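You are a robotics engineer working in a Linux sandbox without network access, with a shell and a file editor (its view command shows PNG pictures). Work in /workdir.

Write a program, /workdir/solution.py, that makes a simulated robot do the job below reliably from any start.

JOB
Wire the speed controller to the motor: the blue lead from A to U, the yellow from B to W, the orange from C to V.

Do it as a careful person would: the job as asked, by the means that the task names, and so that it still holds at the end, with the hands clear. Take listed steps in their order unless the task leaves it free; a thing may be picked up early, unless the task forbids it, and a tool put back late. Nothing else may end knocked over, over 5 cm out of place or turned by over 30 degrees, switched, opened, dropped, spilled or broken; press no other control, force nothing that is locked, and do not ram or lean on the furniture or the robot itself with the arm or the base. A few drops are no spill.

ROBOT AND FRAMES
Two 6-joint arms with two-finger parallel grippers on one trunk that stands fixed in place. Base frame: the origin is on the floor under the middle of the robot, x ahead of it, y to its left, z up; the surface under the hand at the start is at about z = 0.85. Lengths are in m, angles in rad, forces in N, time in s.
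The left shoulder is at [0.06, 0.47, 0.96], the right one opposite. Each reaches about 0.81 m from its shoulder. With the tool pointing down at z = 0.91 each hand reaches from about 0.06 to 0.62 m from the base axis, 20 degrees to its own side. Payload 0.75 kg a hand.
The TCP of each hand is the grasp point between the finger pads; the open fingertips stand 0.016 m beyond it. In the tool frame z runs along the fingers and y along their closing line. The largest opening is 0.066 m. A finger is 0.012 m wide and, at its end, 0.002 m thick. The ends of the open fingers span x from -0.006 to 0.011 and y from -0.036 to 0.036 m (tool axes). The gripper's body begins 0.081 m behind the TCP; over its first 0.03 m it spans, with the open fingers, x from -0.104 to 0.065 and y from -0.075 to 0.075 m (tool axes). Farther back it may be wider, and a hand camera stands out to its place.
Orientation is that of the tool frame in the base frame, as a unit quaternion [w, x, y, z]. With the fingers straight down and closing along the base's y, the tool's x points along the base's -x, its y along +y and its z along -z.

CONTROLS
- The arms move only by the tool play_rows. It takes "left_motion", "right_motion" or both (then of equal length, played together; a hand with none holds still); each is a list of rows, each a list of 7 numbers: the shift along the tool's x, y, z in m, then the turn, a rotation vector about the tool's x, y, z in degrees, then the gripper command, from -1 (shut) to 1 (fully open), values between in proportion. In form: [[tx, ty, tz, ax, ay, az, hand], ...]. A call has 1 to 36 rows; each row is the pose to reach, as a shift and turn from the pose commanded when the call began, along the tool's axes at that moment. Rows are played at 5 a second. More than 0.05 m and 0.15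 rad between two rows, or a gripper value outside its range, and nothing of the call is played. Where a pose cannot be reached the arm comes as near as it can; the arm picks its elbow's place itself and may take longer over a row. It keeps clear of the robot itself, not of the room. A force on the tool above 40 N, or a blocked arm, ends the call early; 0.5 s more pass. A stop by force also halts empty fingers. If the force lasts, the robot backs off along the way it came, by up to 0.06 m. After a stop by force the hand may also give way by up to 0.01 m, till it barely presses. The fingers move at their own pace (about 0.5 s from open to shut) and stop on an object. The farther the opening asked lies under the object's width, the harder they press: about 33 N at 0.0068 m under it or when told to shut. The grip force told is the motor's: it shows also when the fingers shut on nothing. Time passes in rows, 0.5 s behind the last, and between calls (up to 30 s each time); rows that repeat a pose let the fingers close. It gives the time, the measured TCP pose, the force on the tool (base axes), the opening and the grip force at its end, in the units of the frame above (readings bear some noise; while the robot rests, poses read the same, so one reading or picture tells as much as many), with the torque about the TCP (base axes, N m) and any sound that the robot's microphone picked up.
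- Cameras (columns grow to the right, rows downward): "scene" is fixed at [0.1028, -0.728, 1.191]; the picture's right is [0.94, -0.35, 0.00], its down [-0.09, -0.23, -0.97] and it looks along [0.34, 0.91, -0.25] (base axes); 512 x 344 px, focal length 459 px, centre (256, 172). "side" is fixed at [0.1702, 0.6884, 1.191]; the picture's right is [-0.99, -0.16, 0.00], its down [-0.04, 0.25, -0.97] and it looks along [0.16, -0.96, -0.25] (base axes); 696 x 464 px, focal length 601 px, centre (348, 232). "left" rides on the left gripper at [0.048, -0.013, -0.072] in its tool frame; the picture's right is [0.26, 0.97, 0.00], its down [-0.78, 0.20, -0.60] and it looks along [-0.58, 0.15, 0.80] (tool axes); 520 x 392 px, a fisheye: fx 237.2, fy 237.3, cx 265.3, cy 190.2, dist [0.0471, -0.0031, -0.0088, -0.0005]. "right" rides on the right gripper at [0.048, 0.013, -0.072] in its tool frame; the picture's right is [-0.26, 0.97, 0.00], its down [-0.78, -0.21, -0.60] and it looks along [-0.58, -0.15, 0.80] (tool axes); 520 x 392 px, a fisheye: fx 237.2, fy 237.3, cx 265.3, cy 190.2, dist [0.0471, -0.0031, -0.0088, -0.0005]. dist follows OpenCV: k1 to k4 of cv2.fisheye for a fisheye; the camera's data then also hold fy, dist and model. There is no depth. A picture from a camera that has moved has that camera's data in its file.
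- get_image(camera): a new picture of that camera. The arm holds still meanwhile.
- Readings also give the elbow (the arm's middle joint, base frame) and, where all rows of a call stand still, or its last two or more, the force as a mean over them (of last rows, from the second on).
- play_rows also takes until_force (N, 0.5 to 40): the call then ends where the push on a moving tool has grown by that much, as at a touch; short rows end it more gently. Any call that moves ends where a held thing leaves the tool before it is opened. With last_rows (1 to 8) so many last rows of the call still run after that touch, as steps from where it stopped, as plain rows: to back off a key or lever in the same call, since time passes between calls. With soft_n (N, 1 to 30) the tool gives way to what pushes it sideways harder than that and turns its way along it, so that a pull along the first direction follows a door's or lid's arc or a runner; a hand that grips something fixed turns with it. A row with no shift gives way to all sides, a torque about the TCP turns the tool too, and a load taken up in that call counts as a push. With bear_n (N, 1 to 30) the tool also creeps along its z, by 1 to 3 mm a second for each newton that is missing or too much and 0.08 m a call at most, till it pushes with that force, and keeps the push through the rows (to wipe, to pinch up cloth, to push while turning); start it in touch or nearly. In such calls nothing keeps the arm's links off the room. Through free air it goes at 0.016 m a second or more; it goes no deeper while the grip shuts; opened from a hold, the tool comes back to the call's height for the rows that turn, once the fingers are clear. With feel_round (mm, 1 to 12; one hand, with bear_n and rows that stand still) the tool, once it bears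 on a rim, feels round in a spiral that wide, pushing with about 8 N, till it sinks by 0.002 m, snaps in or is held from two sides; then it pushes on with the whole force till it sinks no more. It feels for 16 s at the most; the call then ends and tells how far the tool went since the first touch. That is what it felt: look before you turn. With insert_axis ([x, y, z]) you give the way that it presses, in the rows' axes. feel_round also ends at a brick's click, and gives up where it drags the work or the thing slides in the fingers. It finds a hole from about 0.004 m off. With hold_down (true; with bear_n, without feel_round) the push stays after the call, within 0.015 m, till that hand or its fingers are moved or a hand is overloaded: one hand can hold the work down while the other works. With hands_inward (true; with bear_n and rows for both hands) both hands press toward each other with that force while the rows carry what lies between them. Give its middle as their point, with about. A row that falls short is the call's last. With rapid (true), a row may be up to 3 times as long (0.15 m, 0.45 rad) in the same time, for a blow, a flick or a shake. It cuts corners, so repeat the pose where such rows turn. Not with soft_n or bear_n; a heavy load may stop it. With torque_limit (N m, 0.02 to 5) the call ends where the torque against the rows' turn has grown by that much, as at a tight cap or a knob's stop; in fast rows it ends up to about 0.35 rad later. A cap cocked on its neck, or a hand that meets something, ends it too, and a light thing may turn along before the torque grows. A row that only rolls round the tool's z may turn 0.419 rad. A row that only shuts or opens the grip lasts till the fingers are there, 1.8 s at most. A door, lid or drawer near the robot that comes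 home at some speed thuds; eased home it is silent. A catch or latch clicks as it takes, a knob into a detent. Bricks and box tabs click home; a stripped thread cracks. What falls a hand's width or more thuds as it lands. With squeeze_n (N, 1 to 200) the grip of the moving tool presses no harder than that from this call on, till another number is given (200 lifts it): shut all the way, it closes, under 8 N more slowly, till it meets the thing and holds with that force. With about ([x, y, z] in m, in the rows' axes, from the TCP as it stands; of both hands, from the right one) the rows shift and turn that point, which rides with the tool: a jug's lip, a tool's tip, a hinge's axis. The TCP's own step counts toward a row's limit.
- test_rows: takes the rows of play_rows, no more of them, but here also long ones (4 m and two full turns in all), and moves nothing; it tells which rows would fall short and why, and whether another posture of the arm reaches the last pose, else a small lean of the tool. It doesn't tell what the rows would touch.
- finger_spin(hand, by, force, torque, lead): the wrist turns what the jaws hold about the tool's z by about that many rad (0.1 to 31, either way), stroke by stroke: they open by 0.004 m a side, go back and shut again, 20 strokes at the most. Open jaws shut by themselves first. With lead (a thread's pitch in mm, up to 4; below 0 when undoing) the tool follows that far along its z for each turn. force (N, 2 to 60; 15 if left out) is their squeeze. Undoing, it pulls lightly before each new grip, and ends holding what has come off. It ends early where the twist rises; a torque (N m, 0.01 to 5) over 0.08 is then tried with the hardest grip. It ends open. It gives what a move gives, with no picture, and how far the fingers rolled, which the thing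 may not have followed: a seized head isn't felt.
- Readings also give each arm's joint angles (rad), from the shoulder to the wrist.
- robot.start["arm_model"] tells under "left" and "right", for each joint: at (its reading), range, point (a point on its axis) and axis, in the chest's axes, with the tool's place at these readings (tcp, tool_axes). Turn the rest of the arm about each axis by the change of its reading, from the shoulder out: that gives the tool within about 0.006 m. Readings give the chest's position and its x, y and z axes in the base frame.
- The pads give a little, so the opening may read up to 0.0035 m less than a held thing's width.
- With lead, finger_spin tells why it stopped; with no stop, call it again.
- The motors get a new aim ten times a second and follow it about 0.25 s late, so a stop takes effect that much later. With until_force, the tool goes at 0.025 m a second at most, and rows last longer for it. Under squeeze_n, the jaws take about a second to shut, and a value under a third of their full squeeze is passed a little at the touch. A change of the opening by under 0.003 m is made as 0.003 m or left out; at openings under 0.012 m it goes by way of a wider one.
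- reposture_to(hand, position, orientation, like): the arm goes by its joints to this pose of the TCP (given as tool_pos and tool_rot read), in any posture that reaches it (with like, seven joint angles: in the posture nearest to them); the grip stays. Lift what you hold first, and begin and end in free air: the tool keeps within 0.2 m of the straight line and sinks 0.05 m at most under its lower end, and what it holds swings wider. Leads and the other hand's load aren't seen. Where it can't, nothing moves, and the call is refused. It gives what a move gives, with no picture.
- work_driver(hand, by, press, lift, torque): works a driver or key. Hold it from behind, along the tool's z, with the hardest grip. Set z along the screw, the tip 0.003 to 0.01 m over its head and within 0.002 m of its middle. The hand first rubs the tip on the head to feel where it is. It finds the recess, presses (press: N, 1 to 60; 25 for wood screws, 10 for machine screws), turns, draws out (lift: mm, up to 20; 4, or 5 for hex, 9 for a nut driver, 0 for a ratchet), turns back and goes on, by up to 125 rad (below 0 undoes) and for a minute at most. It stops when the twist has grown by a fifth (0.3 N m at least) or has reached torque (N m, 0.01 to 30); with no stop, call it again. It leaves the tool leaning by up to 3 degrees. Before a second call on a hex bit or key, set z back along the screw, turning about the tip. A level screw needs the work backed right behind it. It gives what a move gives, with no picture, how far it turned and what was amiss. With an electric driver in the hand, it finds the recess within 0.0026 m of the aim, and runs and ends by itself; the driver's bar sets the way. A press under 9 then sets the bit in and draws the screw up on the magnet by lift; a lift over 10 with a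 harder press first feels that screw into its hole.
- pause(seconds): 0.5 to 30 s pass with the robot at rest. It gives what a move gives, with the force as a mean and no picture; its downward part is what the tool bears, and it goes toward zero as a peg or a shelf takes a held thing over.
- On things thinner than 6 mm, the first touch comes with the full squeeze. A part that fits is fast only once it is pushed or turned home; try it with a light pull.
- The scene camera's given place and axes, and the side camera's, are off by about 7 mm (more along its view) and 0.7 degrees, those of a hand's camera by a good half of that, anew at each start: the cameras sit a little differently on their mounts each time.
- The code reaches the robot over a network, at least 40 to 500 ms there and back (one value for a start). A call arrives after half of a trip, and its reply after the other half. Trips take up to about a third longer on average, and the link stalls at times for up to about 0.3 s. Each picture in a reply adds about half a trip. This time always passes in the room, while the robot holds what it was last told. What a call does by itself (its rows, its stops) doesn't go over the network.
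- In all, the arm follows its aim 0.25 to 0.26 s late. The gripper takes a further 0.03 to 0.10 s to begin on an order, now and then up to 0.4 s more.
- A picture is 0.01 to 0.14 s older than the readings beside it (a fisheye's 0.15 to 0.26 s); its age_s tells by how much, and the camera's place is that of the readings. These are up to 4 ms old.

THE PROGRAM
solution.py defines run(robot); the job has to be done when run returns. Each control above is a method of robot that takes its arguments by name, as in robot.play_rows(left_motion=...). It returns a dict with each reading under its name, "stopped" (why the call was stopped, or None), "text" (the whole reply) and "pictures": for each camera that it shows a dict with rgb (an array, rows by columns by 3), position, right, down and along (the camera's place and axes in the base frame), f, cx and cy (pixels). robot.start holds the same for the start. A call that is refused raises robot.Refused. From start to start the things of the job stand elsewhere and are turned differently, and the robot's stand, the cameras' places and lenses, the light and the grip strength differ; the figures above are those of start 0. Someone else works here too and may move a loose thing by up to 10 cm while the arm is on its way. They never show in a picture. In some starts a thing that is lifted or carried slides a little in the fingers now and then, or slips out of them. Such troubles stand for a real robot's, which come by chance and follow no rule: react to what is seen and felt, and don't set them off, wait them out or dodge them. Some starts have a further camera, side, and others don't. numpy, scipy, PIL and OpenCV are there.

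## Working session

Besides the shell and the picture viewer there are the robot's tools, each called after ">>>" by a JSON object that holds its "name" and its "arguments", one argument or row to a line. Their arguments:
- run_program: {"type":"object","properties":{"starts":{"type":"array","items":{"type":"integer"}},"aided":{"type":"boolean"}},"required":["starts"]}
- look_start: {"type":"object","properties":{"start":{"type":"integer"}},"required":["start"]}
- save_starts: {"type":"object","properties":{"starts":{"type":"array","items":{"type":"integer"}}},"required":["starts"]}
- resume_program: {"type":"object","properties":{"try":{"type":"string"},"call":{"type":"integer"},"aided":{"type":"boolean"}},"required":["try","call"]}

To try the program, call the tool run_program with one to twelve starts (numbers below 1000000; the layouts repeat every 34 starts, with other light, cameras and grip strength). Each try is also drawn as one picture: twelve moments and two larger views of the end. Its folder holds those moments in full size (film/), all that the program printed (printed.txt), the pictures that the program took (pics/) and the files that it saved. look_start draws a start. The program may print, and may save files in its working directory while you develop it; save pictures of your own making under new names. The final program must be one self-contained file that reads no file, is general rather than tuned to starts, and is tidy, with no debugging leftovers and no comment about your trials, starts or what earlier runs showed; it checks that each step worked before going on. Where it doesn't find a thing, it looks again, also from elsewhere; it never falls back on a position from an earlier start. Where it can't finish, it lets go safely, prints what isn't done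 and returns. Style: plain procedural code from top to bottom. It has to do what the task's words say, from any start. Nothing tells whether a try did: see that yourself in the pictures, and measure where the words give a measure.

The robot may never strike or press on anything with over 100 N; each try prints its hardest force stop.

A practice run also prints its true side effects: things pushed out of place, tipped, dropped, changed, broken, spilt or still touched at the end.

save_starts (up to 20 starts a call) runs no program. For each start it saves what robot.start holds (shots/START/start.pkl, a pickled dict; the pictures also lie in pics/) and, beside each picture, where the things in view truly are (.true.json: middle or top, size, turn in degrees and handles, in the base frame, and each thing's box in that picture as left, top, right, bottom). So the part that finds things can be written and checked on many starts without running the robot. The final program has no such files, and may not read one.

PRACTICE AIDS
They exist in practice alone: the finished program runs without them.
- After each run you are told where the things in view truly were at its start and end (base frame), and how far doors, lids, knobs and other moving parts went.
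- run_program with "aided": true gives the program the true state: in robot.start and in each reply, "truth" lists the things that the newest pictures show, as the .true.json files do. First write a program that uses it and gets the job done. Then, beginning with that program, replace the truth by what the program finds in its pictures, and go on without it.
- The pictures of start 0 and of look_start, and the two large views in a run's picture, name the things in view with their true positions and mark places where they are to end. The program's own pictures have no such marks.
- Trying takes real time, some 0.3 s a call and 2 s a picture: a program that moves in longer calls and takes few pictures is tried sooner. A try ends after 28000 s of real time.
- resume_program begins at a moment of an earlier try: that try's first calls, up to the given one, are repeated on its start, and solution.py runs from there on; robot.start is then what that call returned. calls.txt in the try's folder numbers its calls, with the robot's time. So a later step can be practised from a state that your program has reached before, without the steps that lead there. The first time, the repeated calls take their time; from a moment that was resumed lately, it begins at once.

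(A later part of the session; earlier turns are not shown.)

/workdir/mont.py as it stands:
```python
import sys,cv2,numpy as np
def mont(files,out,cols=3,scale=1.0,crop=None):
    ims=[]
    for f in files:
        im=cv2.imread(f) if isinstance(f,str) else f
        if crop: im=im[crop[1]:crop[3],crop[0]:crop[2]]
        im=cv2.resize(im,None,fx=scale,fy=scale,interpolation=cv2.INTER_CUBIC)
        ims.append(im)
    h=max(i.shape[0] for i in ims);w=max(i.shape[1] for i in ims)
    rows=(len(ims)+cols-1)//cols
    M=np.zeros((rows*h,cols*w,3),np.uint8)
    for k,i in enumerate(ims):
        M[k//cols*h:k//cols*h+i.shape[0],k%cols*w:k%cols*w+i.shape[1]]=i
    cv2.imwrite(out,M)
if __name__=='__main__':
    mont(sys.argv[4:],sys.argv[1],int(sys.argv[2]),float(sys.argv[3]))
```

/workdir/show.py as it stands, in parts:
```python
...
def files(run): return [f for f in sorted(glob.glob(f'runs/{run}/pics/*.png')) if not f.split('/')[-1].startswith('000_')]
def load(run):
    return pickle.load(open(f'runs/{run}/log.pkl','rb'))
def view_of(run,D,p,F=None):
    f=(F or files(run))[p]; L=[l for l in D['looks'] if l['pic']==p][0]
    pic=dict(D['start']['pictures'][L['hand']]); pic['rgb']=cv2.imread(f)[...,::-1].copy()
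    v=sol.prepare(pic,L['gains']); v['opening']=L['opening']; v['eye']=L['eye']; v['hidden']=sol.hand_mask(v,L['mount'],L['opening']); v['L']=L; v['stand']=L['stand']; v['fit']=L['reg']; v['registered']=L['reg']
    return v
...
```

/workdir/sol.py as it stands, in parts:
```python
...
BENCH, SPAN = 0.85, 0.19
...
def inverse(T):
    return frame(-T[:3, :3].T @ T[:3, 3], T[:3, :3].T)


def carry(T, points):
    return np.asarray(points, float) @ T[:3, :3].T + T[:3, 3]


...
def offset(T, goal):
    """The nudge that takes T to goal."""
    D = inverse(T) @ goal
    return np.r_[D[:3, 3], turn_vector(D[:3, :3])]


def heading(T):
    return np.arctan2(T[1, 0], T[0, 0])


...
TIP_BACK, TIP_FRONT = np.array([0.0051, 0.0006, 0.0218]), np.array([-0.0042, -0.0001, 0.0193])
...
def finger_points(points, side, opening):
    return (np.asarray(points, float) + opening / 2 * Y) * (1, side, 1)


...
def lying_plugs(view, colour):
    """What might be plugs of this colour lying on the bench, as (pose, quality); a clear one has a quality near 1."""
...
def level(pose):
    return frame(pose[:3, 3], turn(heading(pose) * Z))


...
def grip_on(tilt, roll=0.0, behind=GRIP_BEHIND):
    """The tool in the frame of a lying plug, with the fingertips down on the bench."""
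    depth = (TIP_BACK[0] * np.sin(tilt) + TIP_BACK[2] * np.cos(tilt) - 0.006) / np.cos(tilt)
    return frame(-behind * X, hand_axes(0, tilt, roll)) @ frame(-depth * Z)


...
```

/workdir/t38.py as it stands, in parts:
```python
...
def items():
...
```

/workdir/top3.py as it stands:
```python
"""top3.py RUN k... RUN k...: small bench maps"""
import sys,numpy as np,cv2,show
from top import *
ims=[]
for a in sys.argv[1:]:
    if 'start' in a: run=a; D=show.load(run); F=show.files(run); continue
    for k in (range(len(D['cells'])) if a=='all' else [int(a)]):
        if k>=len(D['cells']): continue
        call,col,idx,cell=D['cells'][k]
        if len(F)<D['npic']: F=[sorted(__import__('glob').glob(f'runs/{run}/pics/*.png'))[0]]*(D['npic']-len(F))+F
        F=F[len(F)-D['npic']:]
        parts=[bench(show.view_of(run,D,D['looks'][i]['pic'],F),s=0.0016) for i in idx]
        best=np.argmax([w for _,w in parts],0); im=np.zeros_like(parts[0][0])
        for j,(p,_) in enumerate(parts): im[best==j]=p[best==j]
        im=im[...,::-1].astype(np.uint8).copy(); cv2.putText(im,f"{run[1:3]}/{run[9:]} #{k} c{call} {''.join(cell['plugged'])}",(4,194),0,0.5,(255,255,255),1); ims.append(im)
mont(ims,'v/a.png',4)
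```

>>> {"name": "run_program", "arguments": {
  "starts": [2,15,16,25,14,17,23,28],
  "aided": true
}}

```text
start 2: the program ran to its end; ended at 788 s after 399 calls; force stops 0; side effects: none; picture: runs/023_start2/film.png
truly, at the start (base frame, m): yellow lead middle [0.348, 0.212, 0.853]; yellow plug middle [0.408, 0.281, 0.856], turned -73.0 degrees; yellow plug middle [0.437, 0.189, 0.856], turned -73.0 degrees; orange lead middle [0.333, 0.087, 0.853]; orange plug middle [0.407, 0.142, 0.856], turned -85.0 degrees; orange plug middle [0.416, 0.047, 0.856], turned -85.0 degrees; blue lead middle [0.362, -0.056, 0.853]; blue plug middle [0.439, -0.004, 0.856], turned -87.0 degrees; blue plug middle [0.444, -0.1, 0.856], turned -87.0 degrees; motor test stand middle [0.529, 0.078, 0.883], turned -92.0 degrees; receiver switch middle [0.613, 0.004, 0.873], slid to 0.0 (shut 0.0, open 0.01); servo test board middle [0.645, -0.04, 0.872], turned -84.0 degrees; servo arm middle [0.677, -0.082, 0.899], turned to -0.0 degrees (shut -50.0, open 50.0)
truly, at the end (base frame, m): yellow lead middle [0.436, 0.063, 0.876]; yellow plug middle [0.491, 0.165, 0.882], turned -91.0 degrees; yellow plug middle [0.485, -0.043, 0.882], turned -92.0 degrees; orange lead middle [0.414, 0.064, 0.875]; orange plug middle [0.49, 0.129, 0.882], turned -92.0 degrees; orange plug middle [0.486, -0.007, 0.882], turned -92.0 degrees; blue lead middle [0.423, 0.116, 0.87]; blue plug middle [0.49, 0.201, 0.882], turned -91.0 degrees; blue plug middle [0.487, 0.029, 0.882], turned -92.0 degrees; motor test stand middle [0.53, 0.078, 0.883], turned -92.0 degrees; spares tray middle [0.64, 0.465, 0.857], turned -87.0 degrees; new charge port middle [0.687,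 0.437, 0.86], turned -87.0 degrees
truly, parts that move: receiver switch slides from 0 (shut) to 10 (open) mm: 0 at the start, 0 to 0 on the way, 0 at the end; servo arm turns from -50 (shut) to 50 (open) degrees: -0 at the start, -0 to -0 on the way, -0 at the end; tester button slides from 0 (shut) to 3 (open) mm: -0 at the start, -0 to -0 on the way, -0 at the end
All three leads are plugged in.

start 15: the program ran to its end; ended at 773 s after 387 calls; force stops 1, the hardest at 40 N; side effects: none; picture: runs/023_start15/film.png
truly, at the start (base frame, m): yellow lead middle [0.289, 0.19, 0.854]; yellow plug middle [0.364, 0.244, 0.856], turned -84.0 degrees; yellow plug middle [0.372, 0.148, 0.856], turned -87.0 degrees; orange lead middle [0.313, 0.163, 0.853]; orange plug middle [0.39, 0.214, 0.856], turned -88.0 degrees; orange plug middle [0.393, 0.118, 0.856], turned -89.0 degrees; blue lead middle [0.3, -0.009, 0.853]; blue plug middle [0.386, 0.025, 0.856], turned -99.0 degrees; blue plug middle [0.37, -0.069, 0.856], turned -99.0 degrees; motor test stand middle [0.484, 0.13, 0.883], turned -90.0 degrees; receiver switch middle [0.563, 0.054, 0.873], slid to 0.0 (shut 0.0, open 0.01); servo test board middle [0.595, 0.01, 0.872], turned -84.0 degrees; servo arm middle [0.627, -0.032, 0.899], turned to -0.0 degrees (shut -50.0, open 50.0); cover screw middle [0.549, 0.488, 0.854], turned 3.0 degrees; cover screw middle [0.561, 0.488, 0.854], turned 3.0 degrees; cover screw middle [0.573, 0.489, 0.854], turned 3.0 degrees
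truly, at the end (base frame, m): yellow lead middle [0.389, 0.113, 0.877]; yellow plug middle [0.444, 0.216, 0.882], turned -90.0 degrees; yellow plug middle [0.44, 0.008, 0.882], turned -92.0 degrees; orange lead middle [0.368, 0.114, 0.877]; orange plug middle [0.444, 0.18, 0.882], turned -91.0 degrees; orange plug middle [0.44, 0.044, 0.882], turned -91.0 degrees; blue lead middle [0.378, 0.167, 0.871]; blue plug middle [0.445, 0.252, 0.882], turned -91.0 degrees; blue plug middle [0.442, 0.08, 0.882], turned -91.0 degrees; motor test stand middle [0.485, 0.129, 0.883], turned -91.0 degrees; cover screw middle [0.549, 0.488, 0.854], turned 3.0 degrees; cover screw middle [0.561, 0.488, 0.854], turned 3.0 degrees; cover screw middle [0.573, 0.489, 0.854], turned 3.0 degrees; spares tray middle [0.59, 0.515, 0.857], turned -87.0 degrees; new battery lead middle [0.598, 0.532, 0.854]; new charge port middle [0.637, 0.487, 0.86], turned -87.0 degrees
truly, parts that move: receiver switch slides from 0 (shut) to 10 (open) mm: 0 at the start, 0 to 0 on the way, 0 at the end; servo arm turns from -50 (shut) to 50 (open) degrees: -0 at the start, -0 to -0 on the way, -0 at the end; tester button slides from 0 (shut) to 3 (open) mm: -0 at the start, -0 to -0 on the way, -0 at the end
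All three leads are plugged in.

start 16: the program ran to its end; ended at 811 s after 418 calls; force stops 1, the hardest at 41 N; side effects: none; picture: runs/023_start16/film.png
truly, at the start (base frame, m): yellow lead middle [0.332, 0.097, 0.853]; yellow plug middle [0.388, 0.171, 0.856], turned -68.0 degrees; yellow plug middle [0.423, 0.081, 0.856], turned -69.0 degrees; orange lead middle [0.375, 0.168, 0.853]; orange plug middle [0.45, 0.222, 0.856], turned -86.0 degrees; orange plug middle [0.457, 0.126, 0.856], turned -86.0 degrees; blue lead middle [0.354, -0.064, 0.853]; blue plug middle [0.431, -0.013, 0.856], turned -88.0 degrees; blue plug middle [0.435, -0.109, 0.856], turned -88.0 degrees; motor test stand middle [0.534, 0.092, 0.883], turned -90.0 degrees; receiver switch middle [0.613, 0.004, 0.873], slid to 0.0 (shut 0.0, open 0.01); servo test board middle [0.645, -0.04, 0.872], turned -84.0 degrees; servo arm middle [0.677, -0.082, 0.899], turned to -0.0 degrees (shut -50.0, open 50.0)
truly, at the end (base frame, m): yellow lead middle [0.441, 0.075, 0.877]; yellow plug middle [0.493, 0.178, 0.882], turned -89.0 degrees; yellow plug middle [0.492, -0.029, 0.882], turned -91.0 degrees; orange lead middle [0.418, 0.074, 0.877]; orange plug middle [0.493, 0.142, 0.882], turned -90.0 degrees; orange plug middle [0.492, 0.006, 0.882], turned -90.0 degrees; blue lead middle [0.428, 0.129, 0.87]; blue plug middle [0.493, 0.214, 0.882], turned -90.0 degrees; blue plug middle [0.493, 0.043, 0.882], turned -91.0 degrees; motor test stand middle [0.534, 0.092, 0.883], turned -90.0 degrees; spares tray middle [0.64, 0.465, 0.857], turned -87.0 degrees; new battery lead middle [0.648, 0.482, 0.854]; new charge port middle [0.687, 0.437, 0.86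], turned -87.0 degrees
truly, parts that move: receiver switch slides from 0 (shut) to 10 (open) mm: 0 at the start, 0 to 0 on the way, 0 at the end; servo arm turns from -50 (shut) to 50 (open) degrees: -0 at the start, -0 to -0 on the way, -0 at the end; tester button slides from 0 (shut) to 3 (open) mm: -0 at the start, -0 to -0 on the way, -0 at the end
All three leads are plugged in.

start 25: the program ran to its end; ended at 768 s after 375 calls; force stops 0; side effects: none; picture: runs/023_start25/film.png
truly, at the start (base frame, m): yellow lead middle [0.334, 0.207, 0.853]; yellow plug middle [0.392, 0.279, 0.856], turned -71.0 degrees; yellow plug middle [0.424, 0.189, 0.856], turned -70.0 degrees; orange lead middle [0.348, 0.04, 0.853]; orange plug middle [0.407, 0.11, 0.856], turned -72.0 degrees; orange plug middle [0.437, 0.02, 0.856], turned -70.0 degrees; blue lead middle [0.346, -0.033, 0.854]; blue plug middle [0.439, -0.037, 0.856], turned -124.0 degrees; blue plug middle [0.385, -0.117, 0.856], turned -124.0 degrees; motor test stand middle [0.535, 0.048, 0.883], turned -89.0 degrees; receiver switch middle [0.613, 0.004, 0.873], slid to 0.0 (shut 0.0, open 0.01); servo test board middle [0.645, -0.04, 0.872], turned -84.0 degrees; servo arm middle [0.677, -0.082, 0.899], turned to -0.0 degrees (shut -50.0, open 50.0)
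truly, at the end (base frame, m): yellow lead middle [0.444, 0.029, 0.877]; yellow plug middle [0.492, 0.133, 0.882], turned -89.0 degrees; yellow plug middle [0.495, -0.075, 0.882], turned -90.0 degrees; orange lead middle [0.454, 0.016, 0.87]; orange plug middle [0.494, -0.039, 0.882], turned -88.0 degrees; orange plug middle [0.493, 0.097, 0.882], turned -89.0 degrees; blue lead middle [0.426, 0.081, 0.871]; blue plug middle [0.49, 0.169, 0.882], turned -89.0 degrees; blue plug middle [0.494, -0.003, 0.882], turned -90.0 degrees; motor test stand middle [0.535, 0.048, 0.883], turned -89.0 degrees; spares tray middle [0.64, 0.465, 0.857], turned -87.0 degrees; new charge port middle [0.687, 0.437, 0.86], turned -87.0 degrees; new board plug middle [0.679, 0.471, 0.855], turned -90.0 degrees
truly, parts that move: receiver switch slides from 0 (shut) to 10 (open) mm: 0 at the start, 0 to 0 on the way, 0 at the end; servo arm turns from -50 (shut) to 50 (open) degrees: -0 at the start, -0 to -0 on the way, -0 at the end; tester button slides from 0 (shut) to 3 (open) mm: -0 at the start, -0 to -0 on the way, -0 at the end
All three leads are plugged in.

start 14: the program ran to its end; ended at 600 s after 292 calls; force stops 0; side effects: none; picture: runs/023_start14/film.png
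truly, at the start (base frame, m): yellow lead middle [0.387, 0.154, 0.853]; yellow plug middle [0.476, 0.18, 0.856], turned -106.0 degrees; yellow plug middle [0.45, 0.087, 0.856], turned -106.0 degrees; orange lead middle [0.339, -0.095, 0.853]; orange plug middle [0.406, -0.032, 0.856], turned -78.0 degrees; orange plug middle [0.426, -0.126, 0.856], turned -78.0 degrees; blue lead middle [0.407, -0.262, 0.853]; blue plug middle [0.457, -0.184, 0.856], turned -64.0 degrees; blue plug middle [0.499, -0.271, 0.856], turned -64.0 degrees; motor test stand middle [0.537, -0.065, 0.883], turned -90.0 degrees; receiver switch middle [0.613, -0.146, 0.873], slid to 0.0 (shut 0.0, open 0.01); servo test board middle [0.645, -0.19, 0.872], turned -84.0 degrees; cover screw middle [0.599, 0.288, 0.854], turned 3.0 degrees; servo arm middle [0.677, -0.232, 0.899], turned to -0.0 degrees (shut -50.0, open 50.0); cover screw middle [0.611, 0.288, 0.854], turned 3.0 degrees
truly, at the end (base frame, m): yellow lead middle [0.453, -0.087, 0.876]; yellow plug middle [0.498, 0.019, 0.882], turned -85.0 degrees; yellow plug middle [0.511, -0.188, 0.882], turned -87.0 degrees; orange lead middle [0.431, -0.09, 0.876]; orange plug middle [0.501, -0.017, 0.882], turned -86.0 degrees; orange plug middle [0.51, -0.152, 0.882], turned -86.0 degrees; blue lead middle [0.436, -0.035, 0.87]; blue plug middle [0.495, 0.055, 0.882], turned -86.0 degrees; blue plug middle [0.507, -0.116, 0.882], turned -86.0 degrees; cover screw middle [0.599, 0.288, 0.854], turned 3.0 degrees; cover screw middle [0.611, 0.288, 0.854], turned 3.0 degrees; spares tray middle [0.64, 0.315, 0.857], turned -87.0 degrees; receiver switch middle [0.613, -0.146, 0.873], slid to 0.0 (shut 0.0, open 0.01); servo arm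 middle [0.677, -0.232, 0.899], turned to -0.0 degrees (shut -50.0, open 50.0); new battery plug middle [0.676, 0.348, 0.856], turned -90.0 degrees; motor test stand middle [0.546, -0.064, 0.883], turned -86.0 degrees
truly, parts that move: receiver switch slides from 0 (shut) to 10 (open) mm: 0 at the start, 0 to 0 on the way, 0 at the end; servo arm turns from -50 (shut) to 50 (open) degrees: -0 at the start, -0 to -0 on the way, -0 at the end; tester button slides from 0 (shut) to 3 (open) mm: -0 at the start, -0 to -0 on the way, -0 at the end
All three leads are plugged in.

start 17: the program ran to its end; ended at 636 s after 306 calls; force stops 0; side effects: none; picture: runs/023_start17/film.png
truly, at the start (base frame, m): yellow lead middle [0.319, 0.14, 0.853]; yellow plug middle [0.4, 0.184, 0.856], turned -93.0 degrees; yellow plug middle [0.395, 0.088, 0.856], turned -93.0 degrees; orange lead middle [0.288, 0.02, 0.853]; orange plug middle [0.376, 0.048, 0.856], turned -104.0 degrees; orange plug middle [0.352, -0.045, 0.856], turned -104.0 degrees; blue lead middle [0.293, -0.168, 0.853]; blue plug middle [0.379, -0.135, 0.856], turned -100.0 degrees; blue plug middle [0.362, -0.229, 0.856], turned -100.0 degrees; motor test stand middle [0.486, -0.02, 0.883], turned -88.0 degrees; receiver switch middle [0.563, -0.096, 0.873], slid to 0.0 (shut 0.0, open 0.01); servo test board middle [0.595, -0.14, 0.872], turned -84.0 degrees; servo arm middle [0.627, -0.182, 0.899], turned to -0.0 degrees (shut -50.0, open 50.0)
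truly, at the end (base frame, m): yellow lead middle [0.392, -0.041, 0.876]; yellow plug middle [0.441, 0.064, 0.882], turned -87.0 degrees; yellow plug middle [0.448, -0.144, 0.882], turned -88.0 degrees; orange lead middle [0.371, -0.043, 0.876]; orange plug middle [0.442, 0.028, 0.882], turned -88.0 degrees; orange plug middle [0.447, -0.108, 0.882], turned -88.0 degrees; blue lead middle [0.378, 0.009, 0.869]; blue plug middle [0.439, 0.1, 0.882], turned -88.0 degrees; blue plug middle [0.446, -0.072, 0.882], turned -88.0 degrees; spares tray middle [0.59, 0.365, 0.857], turned -87.0 degrees; new battery lead middle [0.598, 0.382, 0.854]; servo arm middle [0.627, -0.182, 0.899], turned to -0.0 degrees (shut -50.0, open 50.0); new battery plug middle [0.626, 0.398, 0.856], turned -90.0 degrees; new charge port middle [0.637, 0.337, 0.86], turned -87.0 degrees; receiver switch middle [0.563, -0.096, 0.873], slid to 0.0 (shut 0.0, open 0.01); servo test board middle [0.595, -0.14, 0.872], turned -84.0 degrees
truly, parts that move: receiver switch slides from 0 (shut) to 10 (open) mm: 0 at the start, 0 to 0 on the way, 0 at the end; servo arm turns from -50 (shut) to 50 (open) degrees: -0 at the start, -0 to -0 on the way, -0 at the end; tester button slides from 0 (shut) to 3 (open) mm: -0 at the start, -0 to -0 on the way, -0 at the end
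All three leads are plugged in.

start 23: the program ran to its end; ended at 618 s after 342 calls; force stops 0; side effects: none; picture: runs/023_start23/film.png
truly, at the start (base frame, m): yellow lead middle [0.287, 0.192, 0.853]; yellow plug middle [0.375, 0.221, 0.856], turned -104.0 degrees; yellow plug middle [0.352, 0.127, 0.856], turned -104.0 degrees; orange lead middle [0.252, 0.057, 0.853]; orange plug middle [0.344, 0.058, 0.856], turned -121.0 degrees; orange plug middle [0.294, -0.024, 0.856], turned -121.0 degrees; blue lead middle [0.192, -0.154, 0.852]; blue plug middle [0.251, -0.083, 0.856], turned -71.0 degrees; blue plug middle [0.282, -0.174, 0.856], turned -71.0 degrees; motor test stand middle [0.437, 0.035, 0.883], turned -90.0 degrees; receiver switch middle [0.513, -0.046, 0.873], slid to 0.0 (shut 0.0, open 0.01); servo test board middle [0.545, -0.09, 0.872], turned -84.0 degrees; servo arm middle [0.577, -0.132, 0.899], turned to -0.0 degrees (shut -50.0, open 50.0); spares tray middle [0.54, 0.415, 0.857], turned -87.0 degrees; new charge port middle [0.587, 0.387, 0.86], turned -87.0 degrees; new battery lead middle [0.548, 0.432, 0.854]
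truly, at the end (base frame, m): yellow lead middle [0.343, 0.017, 0.876]; yellow plug middle [0.395, 0.121, 0.882], turned -89.0 degrees; yellow plug middle [0.395, -0.087, 0.882], turned -91.0 degrees; orange lead middle [0.321, 0.017, 0.875]; orange plug middle [0.395, 0.085, 0.882], turned -90.0 degrees; orange plug middle [0.395, -0.051, 0.882], turned -90.0 degrees; blue lead middle [0.33, 0.069, 0.869]; blue plug middle [0.395, 0.157, 0.882], turned -90.0 degrees; blue plug middle [0.395, -0.015, 0.882], turned -90.0 degrees; spares tray middle [0.54, 0.415, 0.857], turned -87.0 degrees; new battery lead middle [0.548, 0.432, 0.854]; new charge port middle [0.587, 0.387, 0.86], turned -87.0 degrees; new board plug middle [0.579, 0.421, 0.855], turned -90.0 degrees; motor test stand middle [0.437, 0.035, 0.883], turned -90.0 degrees; new battery plug middle [0.576, 0.448, 0.856], turned -90.0 degrees; servo arm middle [0.577, -0.132, 0.899], turned to -0.0 degrees (shut -50.0, open 50.0)
truly, parts that move: receiver switch slides from 0 (shut) to 10 (open) mm: 0 at the start, 0 to 0 on the way, 0 at the end; servo arm turns from -50 (shut) to 50 (open) degrees: -0 at the start, -0 to -0 on the way, -0 at the end; tester button slides from 0 (shut) to 3 (open) mm: -0 at the start, -0 to -0 on the way, -0 at the end
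All three leads are plugged in.

start 28: the program ran to its end; ended at 736 s after 389 calls; force stops 0; side effects: none; picture: runs/023_start28/film.png
truly, at the start (base frame, m): yellow lead middle [0.249, 0.136, 0.853]; yellow plug middle [0.309, 0.206, 0.856], turned -72.0 degrees; yellow plug middle [0.338, 0.115, 0.856], turned -72.0 degrees; orange lead middle [0.271, -0.001, 0.853]; orange plug middle [0.352, 0.044, 0.856], turned -92.0 degrees; orange plug middle [0.348, -0.052, 0.856], turned -92.0 degrees; blue lead middle [0.173, -0.161, 0.85]; blue plug middle [0.247, -0.106, 0.856], turned -85.0 degrees; blue plug middle [0.256, -0.202, 0.856], turned -85.0 degrees; motor test stand middle [0.425, -0.023, 0.883], turned -90.0 degrees; receiver switch middle [0.513, -0.096, 0.873], slid to 0.0 (shut 0.0, open 0.01); servo arm middle [0.577, -0.182, 0.899], turned to -0.0 degrees (shut -50.0, open 50.0); servo test board middle [0.545, -0.14, 0.872], turned -84.0 degrees; cover screw middle [0.487, 0.337, 0.854], turned 3.0 degrees; cover screw middle [0.499, 0.338, 0.854], turned 3.0 degrees; cover screw middle [0.511, 0.338, 0.854], turned 3.0 degrees
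truly, at the end (base frame, m): yellow lead middle [0.331, -0.04, 0.875]; yellow plug middle [0.383, 0.063, 0.882], turned -89.0 degrees; yellow plug middle [0.382, -0.145, 0.882], turned -91.0 degrees; orange lead middle [0.31, -0.039, 0.872]; orange plug middle [0.383, 0.027, 0.882], turned -90.0 degrees; orange plug middle [0.383, -0.109, 0.882], turned -90.0 degrees; blue lead middle [0.32, 0.019, 0.868]; blue plug middle [0.383, 0.099, 0.882], turned -90.0 degrees; blue plug middle [0.383, -0.073, 0.882], turned -90.0 degrees; spares tray middle [0.54, 0.365, 0.857], turned -87.0 degrees; new charge port middle [0.587, 0.337, 0.86], turned -87.0 degrees; new battery plug middle [0.576, 0.398, 0.856], turned -90.0 degrees; servo arm middle [0.577, -0.182, 0.899], turned to -0.0 degrees (shut -50.0, open 50.0); servo test board middle [0.545, -0.14, 0.872], turned -84.0 degrees; receiver switch middle [0.513, -0.096, 0.873], slid to 0.0 (shut 0.0, open 0.01); motor test stand middle [0.425, -0.023, 0.883], turned -90.0 degrees
truly, parts that move: receiver switch slides from 0 (shut) to 10 (open) mm: 0 at the start, 0 to 0 on the way, 0 at the end; servo arm turns from -50 (shut) to 50 (open) degrees: -0 at the start, -0 to -0 on the way, -0 at the end; tester button slides from 0 (shut) to 3 (open) mm: -0 at the start, -0 to -0 on the way, -0 at the end
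All three leads are plugged in.
```

```bash
cd /workdir && cp -r src src_v8 && python3 br.py 023
```

```text
023_start2 |p8 l(-47,-86,4) >(-75,2) |p15 r(-65,-153,-24) U ~-2 +1 |p27 l(-64,19,5) A ~-2 +1 |p38 yellow (-88,202,8 19d) (-57,113,7 25d) EXTRA VIEWS 6 {DRAW OUT (-57,113,7 25d)} {refind failed 0.003 0.6} {shut on 0.0013} |p47 l(-106,90,8) >(-138,10) {gap U 0.6 close} |p55 l(-126,145,27) B {unreg l 0.42/36 s1} ~-2 +2 |p66 l(-131,-15,-46) >(-82,-79) |p72 r(-85,-82,-36) W ~-2 {!! play_rows stopped in row 5 (right hand): the arm was blocked (hand on something outside} -3 {NOT SEATED} {gap W 4.0 close} |p87  {'W': np.float64(0.004003514767995153)} {SHOVE W} {shut on 0.0047} +1 |p93 orange (-91,59,5 8d) (-73,-34,8 9d) EXTRA VIEWS 6 r(-73,-34,9) V ~-2 {pitched 0.62 0.0107 pitch 0.13} +1 |p108 orange (-87,65,6 47d) EXTRA VIEWS 6 {DRAW OUT (-87,65,6 47d)} {shut on 0.0018} |p117 l(-114,42,51) C ~-2 +1 |p129 END 788s real 1490 cpu 105
023_start14 |p8 r(-37,-118,26) >(-107,-13) |p15 r(-77,-129,-14) U ~-2 +1 |p26 l(-91,21,11) A ~+2 +0 |p37 l(-47,151,-15) >(-127,-9) |p44 l(-91,160,22) B {unreg r 0.31/77 s9} ~-2 +2 |p55 r(-129,-17,-48) W ~-2 +3 |p67 l(-98,54,16) C ~-2 +1 {gap W 1.8 close} |p79 r(-79,-63,-26) V ~-2 +3 |p91 END 600s real 1289 cpu 65
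023_start15 |p8 l(-57,-108,-9) >(-106,53) |p15 r(-104,-139,-35) U ~-2 +1 |p27 l(-106,61,43) A ~-2 +2 |p38 l(-72,17,5) >(-117,-50) |p44 l(-86,112,23) B ~~~-2 +1 |p59 l(-113,-59,-51) >(-66,-91) |p66 r(-69,-92,-32) {PICK FAILED} |p74 r(-69,-92,-32) W ~+2 +0 |p85 {DRAW OUT (-55,83,6 2d)} {shut on 0.002} |p90 {DRAW OUT (-51,-14,6 3d)} {shut on 0.0017} |p96 l(-109,84,10) {!! play_rows stopped in row 1 (left hand): the force on the tool passed its limit at 40 N } C ~-2 +1 |p108 r(-95,-38,-30) V {unreg l 0.34/29 s4} ~~-2 +1 {gap W 1.8 close} |p123 END 773s real 1479 cpu 75
023_start16 |p8 l(-62,-106,2) >(-136,2) |p14 r(-111,-148,-22) U ~-2 +2 |p26 l(-136,21,41) A ~-2 +2 |p37 l(-107,81,23) B ~-2 +1 |p49 {DRAW OUT (-68,-18,7 -18d)} {shut on 0.0016} {gap U nan } |p54 l(-117,-13,-41) >(-125,-49) |p61 r(-128,-58,-33) {PICK FAILED} {gap U nan } |p69 r(-128,-57,-33) W ~-2 +2 |p81 {DRAW OUT (-44,130,8 4d)} {shut on 0.0019} |p86 {DRAW OUT (-37,34,7 6d)} {shut on 0.003} {gap U nan } |p91 l(-114,25,-3) >(-125,-19) {gap U nan } |p98 l(-100,115,18) {!! play_rows stopped in row 1 (left hand): the force on the tool passed its limit at 41 N } {shut on 0.0122} C ~-2 +2 |p110 r(-119,-48,-47) V {STAND JUMP [ 28.7 237.9 17.8]} >(-148,-284) {NOT SEATED} {unreg l 0.19/102 s6} {STAND JUMP [ -27.4 -238.4 -10.9]} {gap B nan } {gap C nan } |p120 r(-111,-54,-45) V ~-2 +2 |p132 END 811s real 1547 cpu 90
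023_start17 |p8 l(-68,-113,-12) >(-64,-1) |p14 r(-108,-138,-46) U ~-2 +1 |p26 l(-53,11,-12) A ~-2 +1 |p38 yellow (-36,208,7 -5d) (-47,111,5 -5d) EXTRA VIEWS 4 {DRAW OUT (-47,111,5 -5d)} {shut on 0.0016} |p45 l(-92,112,-13) >(-125,40) |p51 l(-83,170,12) B ~+2 +0 |p62 r(-114,0,-39) W ~-2 +2 |p74 l(-67,70,-17) C ~-2 +1 |p85 r(-112,-55,-46) V ~-2 +1 |p97 END 636s real 1241 cpu 65
023_start23 |p8 l(-146,-118,20) >(-105,-12) |p14 blue (-105,-14,6 -9d) (-132,-171,5 -42d) EXTRA VIEWS 4 r(-132,-171,-42) U ~-2 +2 |p28 l(-87,18,10) A ~-2 +2 |p39 {DRAW OUT (-41,94,6 -12d)} {shut on 0.0017} |p44 l(-103,94,-31) >(-125,21) |p51 l(-78,146,10) B ~-2 +2 |p63 r(-123,-4,-40) W ~~-2 +2 |p78 {DRAW OUT (-52,24,7 -28d)} {shut on 0.0014} |p83 l(-112,62,-7) C ~-2 +1 |p95 r(-103,-65,-39) V {unreg l 0.43/35 s2} ~-2 +1 |p108 END 618s real 1262 cpu 71
023_start25 |p8 l(-58,-89,-35) >(-105,3) |p15 r(-128,-146,-32) U ~-2 +2 |p27 l(-99,13,22) {refind failed 0.003 0.6} {refind failed 0.003 0.15} {not held 0.0 0.0106 pitch 0.00} >(-102,16) {PICK FAILED} |p34 l(-76,18,17) {shut on 0.0} {PICK FAILED} |p41 blue (-67,-205,7 75d) EXTRA VIEWS 4 {DRAW OUT (-67,-205,7 75d)} {refind failed 0.012 0.0} |p46 l(-39,-13,-22) A ~+2 +0 |p57 l(-76,164,27) >(-116,-30) |p64 l(-143,117,35) B ~-2 +1 |p76 r(-113,-44,-48) W ~-2 +1 |p89 l(-119,125,57) >(-127,10) |p96 l(-107,128,110) C ~-2 +1 |p108 r(-139,48,43) V ~-2 +2 {gap A 1.5 close} |p120 END 768s real 1517 cpu 92
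023_start28 |p8 l(-136,-84,7) >(-85,12) |p14 r(-131,-185,-53) U ~-2 +2 |p26 l(-88,34,25) A {pitched 0.94 0.0108 pitch 0.14} ~-2 +2 |p37 {DRAW OUT (-47,141,6 19d)} {shut on 0.002} |p42 l(-76,127,13) >(-106,-60) |p49 l(-126,115,41) B ~-2 +2 |p60 r(-108,-64,-48) W ~-2 +2 |p72 {DRAW OUT (-33,66,6 -1d)} {shut on 0.0029} |p78 {DRAW OUT (-61,81,6 4d)} {refind failed 0.003 0.65} {shut on 0.0024} |p83 orange (-90,107,7 44d) (-35,-31,6 2d) EXTRA VIEWS 6 {DRAW OUT (-90,107,7 44d)} {shut on 0.0018} |p92 orange (-116,84,9 48d) (-35,-27,6 18d) EXTRA VIEWS 6 {DRAW OUT (-35,-27,6 18d)} {shut on 0.0018} |p101 l(-117,84,42) C ~+2 +0 |p112 r(-91,-57,-36) V ~-2 +2 |p124 END 736s real 1455 cpu 103
```

```bash
cd /workdir && python3 - <<'EOF'
import pickle,numpy as np
from sol import *
np.set_printoptions(precision=1,suppress=True,linewidth=200)
for run in ('023_start15','023_start16','023_start2'):
    D=pickle.load(open(f'/workdir/runs/{run}/log.pkl','rb'))
    for i,(n,k,r) in enumerate(D['calls']):
        if r.get('stopped'):
            print(run,i,r['stopped'][:200])
            h='left' if 'left_motion' in k else 'right'
            for j in range(i-4,i+3):
                n,k,r=D['calls'][j]
                N=[x for x in D['notes'] if x['call']==j+1]
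                if n=='play_rows': print('  ',j,{a:(len(b),round(b[-1][6],2)) for a,b in k.items()},np.array(r[h+'_force']),r[h+'_grip_width'],(carry(N[0]['tool'],TIP_BACK)-[0,0,BENCH])*1000 if N else '')
                else: print('  ',j,n)
D=pickle.load(open(f'/workdir/runs/023_start16/log.pkl','rb'))
for L in D['looks']:
    if 114<=L['pic']<=120: print(L['pic'],L['by'],L['hand'],L['reg'],L['share'],L['possible'],L['stand'][:2,3])
EOF
python3 show.py 023_start16 116 -f -c 1 -s 1.5
```

```text
023_start15 310 stopped in row 1 (left hand): the force on the tool passed its limit at 40 N (the readings are from after the stop); the commanded pose is now the measured one
   306 get_image
   307 {'left_motion': (3, -0.21)} [ 0.   0.4 -3.1] 0.0258 [330.3 211.1  10.2]
   308 {'left_motion': (7, -0.21)} [-5.3  2.1 17.6] 0.0265 [332.7 210.7   1.7]
   309 get_image
   310 {'left_motion': (3, -1.0)} [ 0.9 -0.8  3.9] 0.0108 [333.2 213.4   1.6]
   311 {'left_motion': (9, -1.0)} [ 0.4 -1.1 -3.3] 0.0108 [318.9 212.   77.2]
   312 get_image
023_start16 318 stopped in row 1 (left hand): the force on the tool passed its limit at 41 N (the readings are from after the stop); the commanded pose is now the measured one
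   314 get_image
   315 {'left_motion': (3, -0.21)} [-0.2 -0.7 -2.7] 0.0259 [389.  198.4  10.1]
   316 {'left_motion': (7, -0.21)} [-5.5  1.7 15.6] 0.0267 [390.7 199.1   1.8]
   317 get_image
   318 {'left_motion': (3, -1.0)} [-0.7  1.2 -0.1] 0.0122 [390.5 203.    1.8]
   319 {'left_motion': (8, -1.0)} [ 0.2 -0.6 -3.2] 0.0108 [387.7 201.   79. ]
   320 get_image
023_start2 256 stopped in row 5 (right hand): the arm was blocked (hand on something outside); the commanded pose is now the measured one
   252 {'right_motion': (17, -1.0)} [-9.6 -0.1 -3.4] 0.0107 [482.2 -46.7  25.6]
   253 get_image
   254 {'right_motion': (17, -1.0)} [-15.5  -1.5  -4.7] 0.0107 [483.6 -45.7  25.6]
   255 {'right_motion': (17, -1.0)} [-20.5  -3.1  -7. ] 0.0107 [486.1 -46.6  25. ]
   256 {'right_motion': (17, -1.0)} [1.1 2.6 5.6] 0.0107 [484.8 -45.5  25.4]
   257 {'right_motion': (3, -1.0)} [-6.3 -2.4 -3.5] 0.0107 [484.9 -45.7  25.4]
   258 {'right_motion': (3, -0.36)} [-2.2  0.8 -1.8] 0.0205 [485.5 -45.7  26.3]
114 straddle right 0.7857142857142857 0.7857142857142857 28 [0.5 0.1]
115 straddle right 0.7142857142857143 0.7142857142857143 21 [0.5 0.1]
116 straddle right 0.7916666666666666 0.7916666666666666 24 [0.5 0.1]
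117 pick right 0.8461538461538461 0.8461538461538461 65 [0.5 0.1]
118 insert right 0.8387096774193549 0.8387096774193549 31 [0.5 0.3]
119 look_from left 0.784 0.784 125 [0.5 0.1]
120 look_from right 0.9423076923076923 0.9423076923076923 52 [0.5 0.1]
```

View /workdir/v/a.png

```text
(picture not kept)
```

```bash
cd /workdir && python3 show.py 023_start16 118 -f -c 1 -s 1.3
```

```text
(no output)
```

View /workdir/v/a.png

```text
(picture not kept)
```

```bash
cd /workdir && cat > t48.py <<'EOF'
import pickle,glob,sys,numpy as np
from sol import *
np.set_printoptions(precision=1,suppress=True,linewidth=200)
R=[]
for d in sorted(sum([glob.glob('runs/'+p+'*') for p in sys.argv[1:]],[])):
    D=pickle.load(open(d+'/log.pkl','rb')); C=D['calls']; N={n['call']:n for n in D['notes']}
    for L in D['looks']:
        i=L['call']
        if L['by']=='straddle' and i<len(C) and C[i][0]=='play_rows':
            h=L['hand']; k=C[i][1].get(h+'_motion')
            if k and len(k)==3 and k[-1][6]==-1 and i+1 in N and i-1 in N:
                a,b=C[i-2][2],C[i][2]; T0,T1=N[i-1]['tool'],N[i+1]['tool']
                R.append((a[h+'_force'][2],b[h+'_force'][2],np.linalg.norm(b[h+'_force']),bool(b['stopped']),(carry(T0,TIP_BACK)[2]-BENCH)*1000,*(offset(T0,T1)[:3]*1000),b[h+'_grip_width']*1000,h=='left'))
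R=np.array(R); print(len(R))
for lo,hi in ((-10,2),(2,5),(5,8),(8,11),(11,14),(14,30)):
    m=(R[:,0]>=lo)&(R[:,0]<hi)
    if m.any(): print(lo,hi,m.sum(),'stops',R[m,3].sum(),'after fz %.1f |f| %.1f max %.1f'%(R[m,1].mean(),R[m,2].mean(),R[m,2].max()),'tip z %.1f'%R[m,4].mean(),'moved',np.abs(R[m,5:8]).mean(0),'left',R[m,9].mean().round(2))
EOF
python3 t48.py 022 023; grep -n "PICK FAILED" -B3 runs/023_start1[56]/trace.txt | cut -c1-170
```

```text
168
2 5 2 stops 0.0 after fz 8.1 |f| 11.4 max 11.5 tip z 0.1 moved [0.2 0.8 0.5] left 1.0
5 8 8 stops 0.0 after fz 9.2 |f| 10.4 max 13.6 tip z 0.7 moved [0.5 1.4 0.8] left 0.75
8 11 26 stops 0.0 after fz 10.3 |f| 11.1 max 17.1 tip z 0.3 moved [0.6 1.4 0.6] left 0.46
11 14 53 stops 0.0 after fz 11.8 |f| 12.7 max 18.6 tip z 0.7 moved [0.4 1.4 0.3] left 0.57
14 30 79 stops 2.0 after fz 14.1 |f| 15.4 max 21.9 tip z 1.3 moved [0.5 2.2 0.6] left 0.76
runs/023_start15/trace.txt-45-[205 p66 417s] SURVEY UAB stand [454.  129.  -19.2]
runs/023_start15/trace.txt-46-[205 p66 417s]    yellow (-69,-92,8 -32d)
runs/023_start15/trace.txt-47-[205 p66 417s]   pick r (-69,-92,8 -32d) (0.26, 0.17) run-up 0
runs/023_start15/trace.txt:48:[225 p72 448s]     PICK FAILED
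--
runs/023_start16/trace.txt-45-[192 p61 373s] SURVEY UAB stand [504.8  90.2   4.1]
runs/023_start16/trace.txt-46-[192 p61 373s]    yellow (-128,-58,8 -33d)
runs/023_start16/trace.txt-47-[192 p61 373s]   pick r (-128,-58,8 -33d) (0.26, 0.17) run-up 0
runs/023_start16/trace.txt:48:[212 p67 403s]     PICK FAILED
```

```bash
cd /workdir && cat > t49.py <<'EOF'
"""straddle rounds: t49.py RUN p0 p1 tilt roll"""
import pickle,sys,numpy as np
from sol import *
np.set_printoptions(precision=1,suppress=True,linewidth=200)
D=pickle.load(open(f'runs/{sys.argv[1]}/log.pkl','rb')); g=grip_on(float(sys.argv[4]),float(sys.argv[5]))
for L in D['looks']:
    if int(sys.argv[2])<=L['pic']<=int(sys.argv[3]) and L['by']=='straddle' and L['fits']:
        tool=L['eye']@inverse(L['mount']); col,p,sh=L['fits'][-1]
        th=min(carry(tool,finger_points(TIP_BACK,s,L['opening']))[2] for s in (-1,1))-BENCH
        m=offset(level(p),tool@inverse(g)); S=inverse(L['stand'])@p
        print(L['pic'],'plug',S[:3,3]*1000,'%.0fd'%np.degrees(heading(S)),'sh %.2f'%sh,'miss',m[:3]*1000,np.degrees(m[3:]),'tip %.1f'%(th*1000),np.array(D['calls'][L['call']-2][2][L['hand']+'_force']),'reg %.2f'%L['reg'],L['possible'])
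EOF
python3 t49.py 023_start15 66 80 0.26 0.17; python3 t49.py 023_start16 61 75 0.26 0.17
```

```text
67 plug [-69.6 -94.3   7.4] -33d sh 1.00 miss [-14.3   2.7  70.8] [0.1 0.1 1.6] tip 70.0 [ -4.4 -10.4  -1.7] reg 0.96 73
68 plug [-70.8 -93.2   8.8] -33d sh 0.96 miss [-6.4 -3.  -1.5] [-1.4 -0.2 -0.6] tip -0.6 [ 0.7  1.2 -0.4] reg 1.00 14
69 plug [-70.4 -93.6   8.5] -33d sh 0.96 miss [-6.5 -0.9 -1.4] [-0.4 -0.7  1. ] tip -1.3 [-2.6 -0.7 14.4] reg 1.00 16
70 plug [-69.4 -94.2   7.7] -33d sh 1.00 miss [ 0.2  0.5 -0.8] [ 0.3 -0.3  0.6] tip -1.6 [-2.7  0.  14.1] reg 1.00 15
71 plug [-63.  -98.3   7.4] -33d sh 0.44 miss [-4.8 -0.1 -0.4] [ 0.3 -0.2  0.5] tip -1.5 [-6.1 -6.4 12.3] reg 1.00 14
72 plug [-69.4 -93.7   8.4] -33d sh 0.75 miss [14.7  0.9 -0.6] [ 0.3 -0.1  0.4] tip -0.6 [-1.7 -0.7 14.3] reg 0.84 19
75 plug [-70.  -93.9   8.1] -33d sh 1.00 miss [-9.6  0.4 71. ] [-0.3  0.   1.2] tip 70.9 [-3.  -8.4 -1.9] reg 0.97 67
76 plug [-71.7 -93.1   9.2] -33d sh 1.00 miss [-8.1 -0.9  8. ] [-0.7 -0.1 -0.3] tip 9.1 [1.3 4.3 1.5] reg 1.00 19
77 plug [-71.8 -92.6   9.1] -33d sh 0.96 miss [-7.6 -0.2 -1.7] [-0.1 -0.2  0.5] tip -1.0 [-1.7  1.  12.7] reg 1.00 16
78 plug [-69.6 -94.2   7.6] -33d sh 0.96 miss [ 0.6  1.  -0.3] [0.1 0.  0.9] tip -1.0 [-4.  -2.7  9.3] reg 1.00 15
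62 plug [-129.5  -55.8   12.5] -32d sh 1.00 miss [-8.8 -2.4 70.9] [-0.2  0.6 -0.6] tip 75.4 [-2.8 -5.  -0.8] reg 0.93 80
63 plug [-128.6  -55.5   10.7] -33d sh 1.00 miss [-11.7  -1.5  16.9] [-0.1 -0.3  0.4] tip 19.3 [1.9 2.3 1.2] reg 0.93 27
64 plug [-127.9  -55.6    9.8] -33d sh 0.98 miss [ 1.   1.8 -1.2] [ 0.4 -0.2 -0.1] tip 0.2 [-0.5  2.3 13. ] reg 1.00 17
65 plug [-126.8  -55.9    9. ] -33d sh 0.96 miss [-3.5 -1.2 -0.4] [-0.1 -0.3  0.7] tip 0.3 [-2.1 -0.5 12.9] reg 1.00 17
66 plug [-127.2  -55.5    9.6] -33d sh 1.00 miss [-1.5  1.  -0.9] [0.5 0.2 0.4] tip 0.4 [-2.7  2.6 12.2] reg 1.00 17
67 plug [-127.7  -55.3    9.9] -33d sh 0.96 miss [ 8.8  0.9 -1.3] [0.2 0.  0.5] tip 0.3 [-2.9 -3.7 11.5] reg 1.00 17
70 plug [-129.2  -56.1   11.4] -32d sh 1.00 miss [-10.8  -3.6  71. ] [-0.1  0.3 -0.2] tip 74.3 [-3.4 -7.8 -0.6] reg 0.91 78
71 plug [-129.   -55.3   11.4] -32d sh 1.00 miss [-8.6 -1.3 18.2] [ 0.1 -0.1 -0.5] tip 21.3 [-0.1  0.4  1.9] reg 1.00 28
72 plug [-127.8  -55.6    9.8] -32d sh 0.98 miss [-1.5  0.4 -1.2] [ 0.5 -0.   0.3] tip 0.3 [ 0.7  0.8 10.4] reg 1.00 17
73 plug [-127.5  -55.7    9.6] -32d sh 0.98 miss [ 3.1  0.7 -1. ] [0.8 0.  0.3] tip 0.2 [ 0.1  0.7 13.1] reg 1.00 17
```

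```bash
cd /workdir && python3 top3.py 023_start25 2 3 4 5 8 9 10 11 023_start28 8 9 10 11 023_start2 3 9 10 11; python3 - <<'EOF'
import show,sol,numpy as np
from sol import *
run='023_start25'; D=show.load(run); F=show.files(run)
for p in (40,41,42,43):
    v=show.view_of(run,D,p,F)
    print(p,[(np.round((inverse(v['stand'])@q)[:3,3]*1000),round(np.degrees(heading(q))),round(s,2)) for q,s in lying_plugs(v,'blue')])
EOF
```

```text
40 [(array([  13., -241.,    8.]), 131, np.float64(0.23)), (array([  13., -240.,    7.]), 139, np.float64(0.18)), (array([  13., -240.,    8.]), 139, np.float64(0.18)), (array([  48., -210.,    5.]), 2, np.float64(0.3)), (array([  54., -221.,    7.]), 27, np.float64(0.15)), (array([  13., -240.,    7.]), 139, np.float64(0.17)), (array([  13., -240.,    7.]), 139, np.float64(0.18)), (array([  56., -239.,    9.]), -20, np.float64(0.16)), (array([  52., -218.,    6.]), 57, np.float64(0.15)), (array([  56., -235.,    8.]), -2, np.float64(0.2)), (array([ 97., -13.,   7.]), -28, np.float64(0.33)), (array([  12., -357.,    7.]), -128, np.float64(0.2)), (array([  31., -301.,    5.]), 54, np.float64(0.22)), (array([  28., -409.,    7.]), -51, np.float64(0.18))]
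41 [(array([ 170., -289.,    8.]), -83, np.float64(0.12)), (array([ 152., -282.,    6.]), -122, np.float64(0.12)), (array([ 170., -288.,    8.]), -83, np.float64(0.12)), (array([ 153., -282.,    6.]), -122, np.float64(0.12)), (array([ 172., -291.,    9.]), -92, np.float64(0.12)), (array([ 172., -290.,    8.]), -82, np.float64(0.1)), (array([ 156., -284.,    6.]), -118, np.float64(0.12)), (array([ 173., -291.,    9.]), -92, np.float64(0.12)), (array([ 158., -285.,    6.]), -118, np.float64(0.12)), (array([ 157., -285.,    6.]), -118, np.float64(0.12)), (array([ 173., -292.,    8.]), -92, np.float64(0.12)), (array([ 173., -291.,    9.]), -91, np.float64(0.11)), (array([ 160., -286.,    6.]), -116, np.float64(0.12)), (array([ 158., -285.,    6.]), -119, np.float64(0.12))]
42 [(array([116., -21.,   7.]), -39, np.float64(0.37)), (array([ -67., -205.,    7.]), 76, np.float64(0.59)), (array([ -73., -257.,    7.]), 107, np.float64(0.26)), (array([ -74., -351.,    8.]), -102, np.float64(0.45))]
43 [(array([  56., -254.,    3.]), -143, np.float64(0.13)), (array([  57., -254.,    3.]), -143, np.float64(0.13)), (array([  69., -263.,    6.]), -119, np.float64(0.12)), (array([  61., -255.,    4.]), -153, np.float64(0.09)), (array([  57., -254.,    3.]), -143, np.float64(0.13)), (array([  70., -263.,    6.]), -120, np.float64(0.12)), (array([  61., -255.,    4.]), -153, np.float64(0.1)), (array([  68., -262.,    6.]), -123, np.float64(0.12)), (array([  70., -264.,    6.]), -120, np.float64(0.12)), (array([  87., -270.,    8.]), -84, np.float64(0.13)), (array([  62., -256.,    4.]), -154, np.float64(0.08)), (array([  72., -264.,    6.]), -120, np.float64(0.12)), (array([  73., -265.,    6.]), -115, np.float64(0.12)), (array([  88., -270.,    8.]), -84, np.float64(0.12))]
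```

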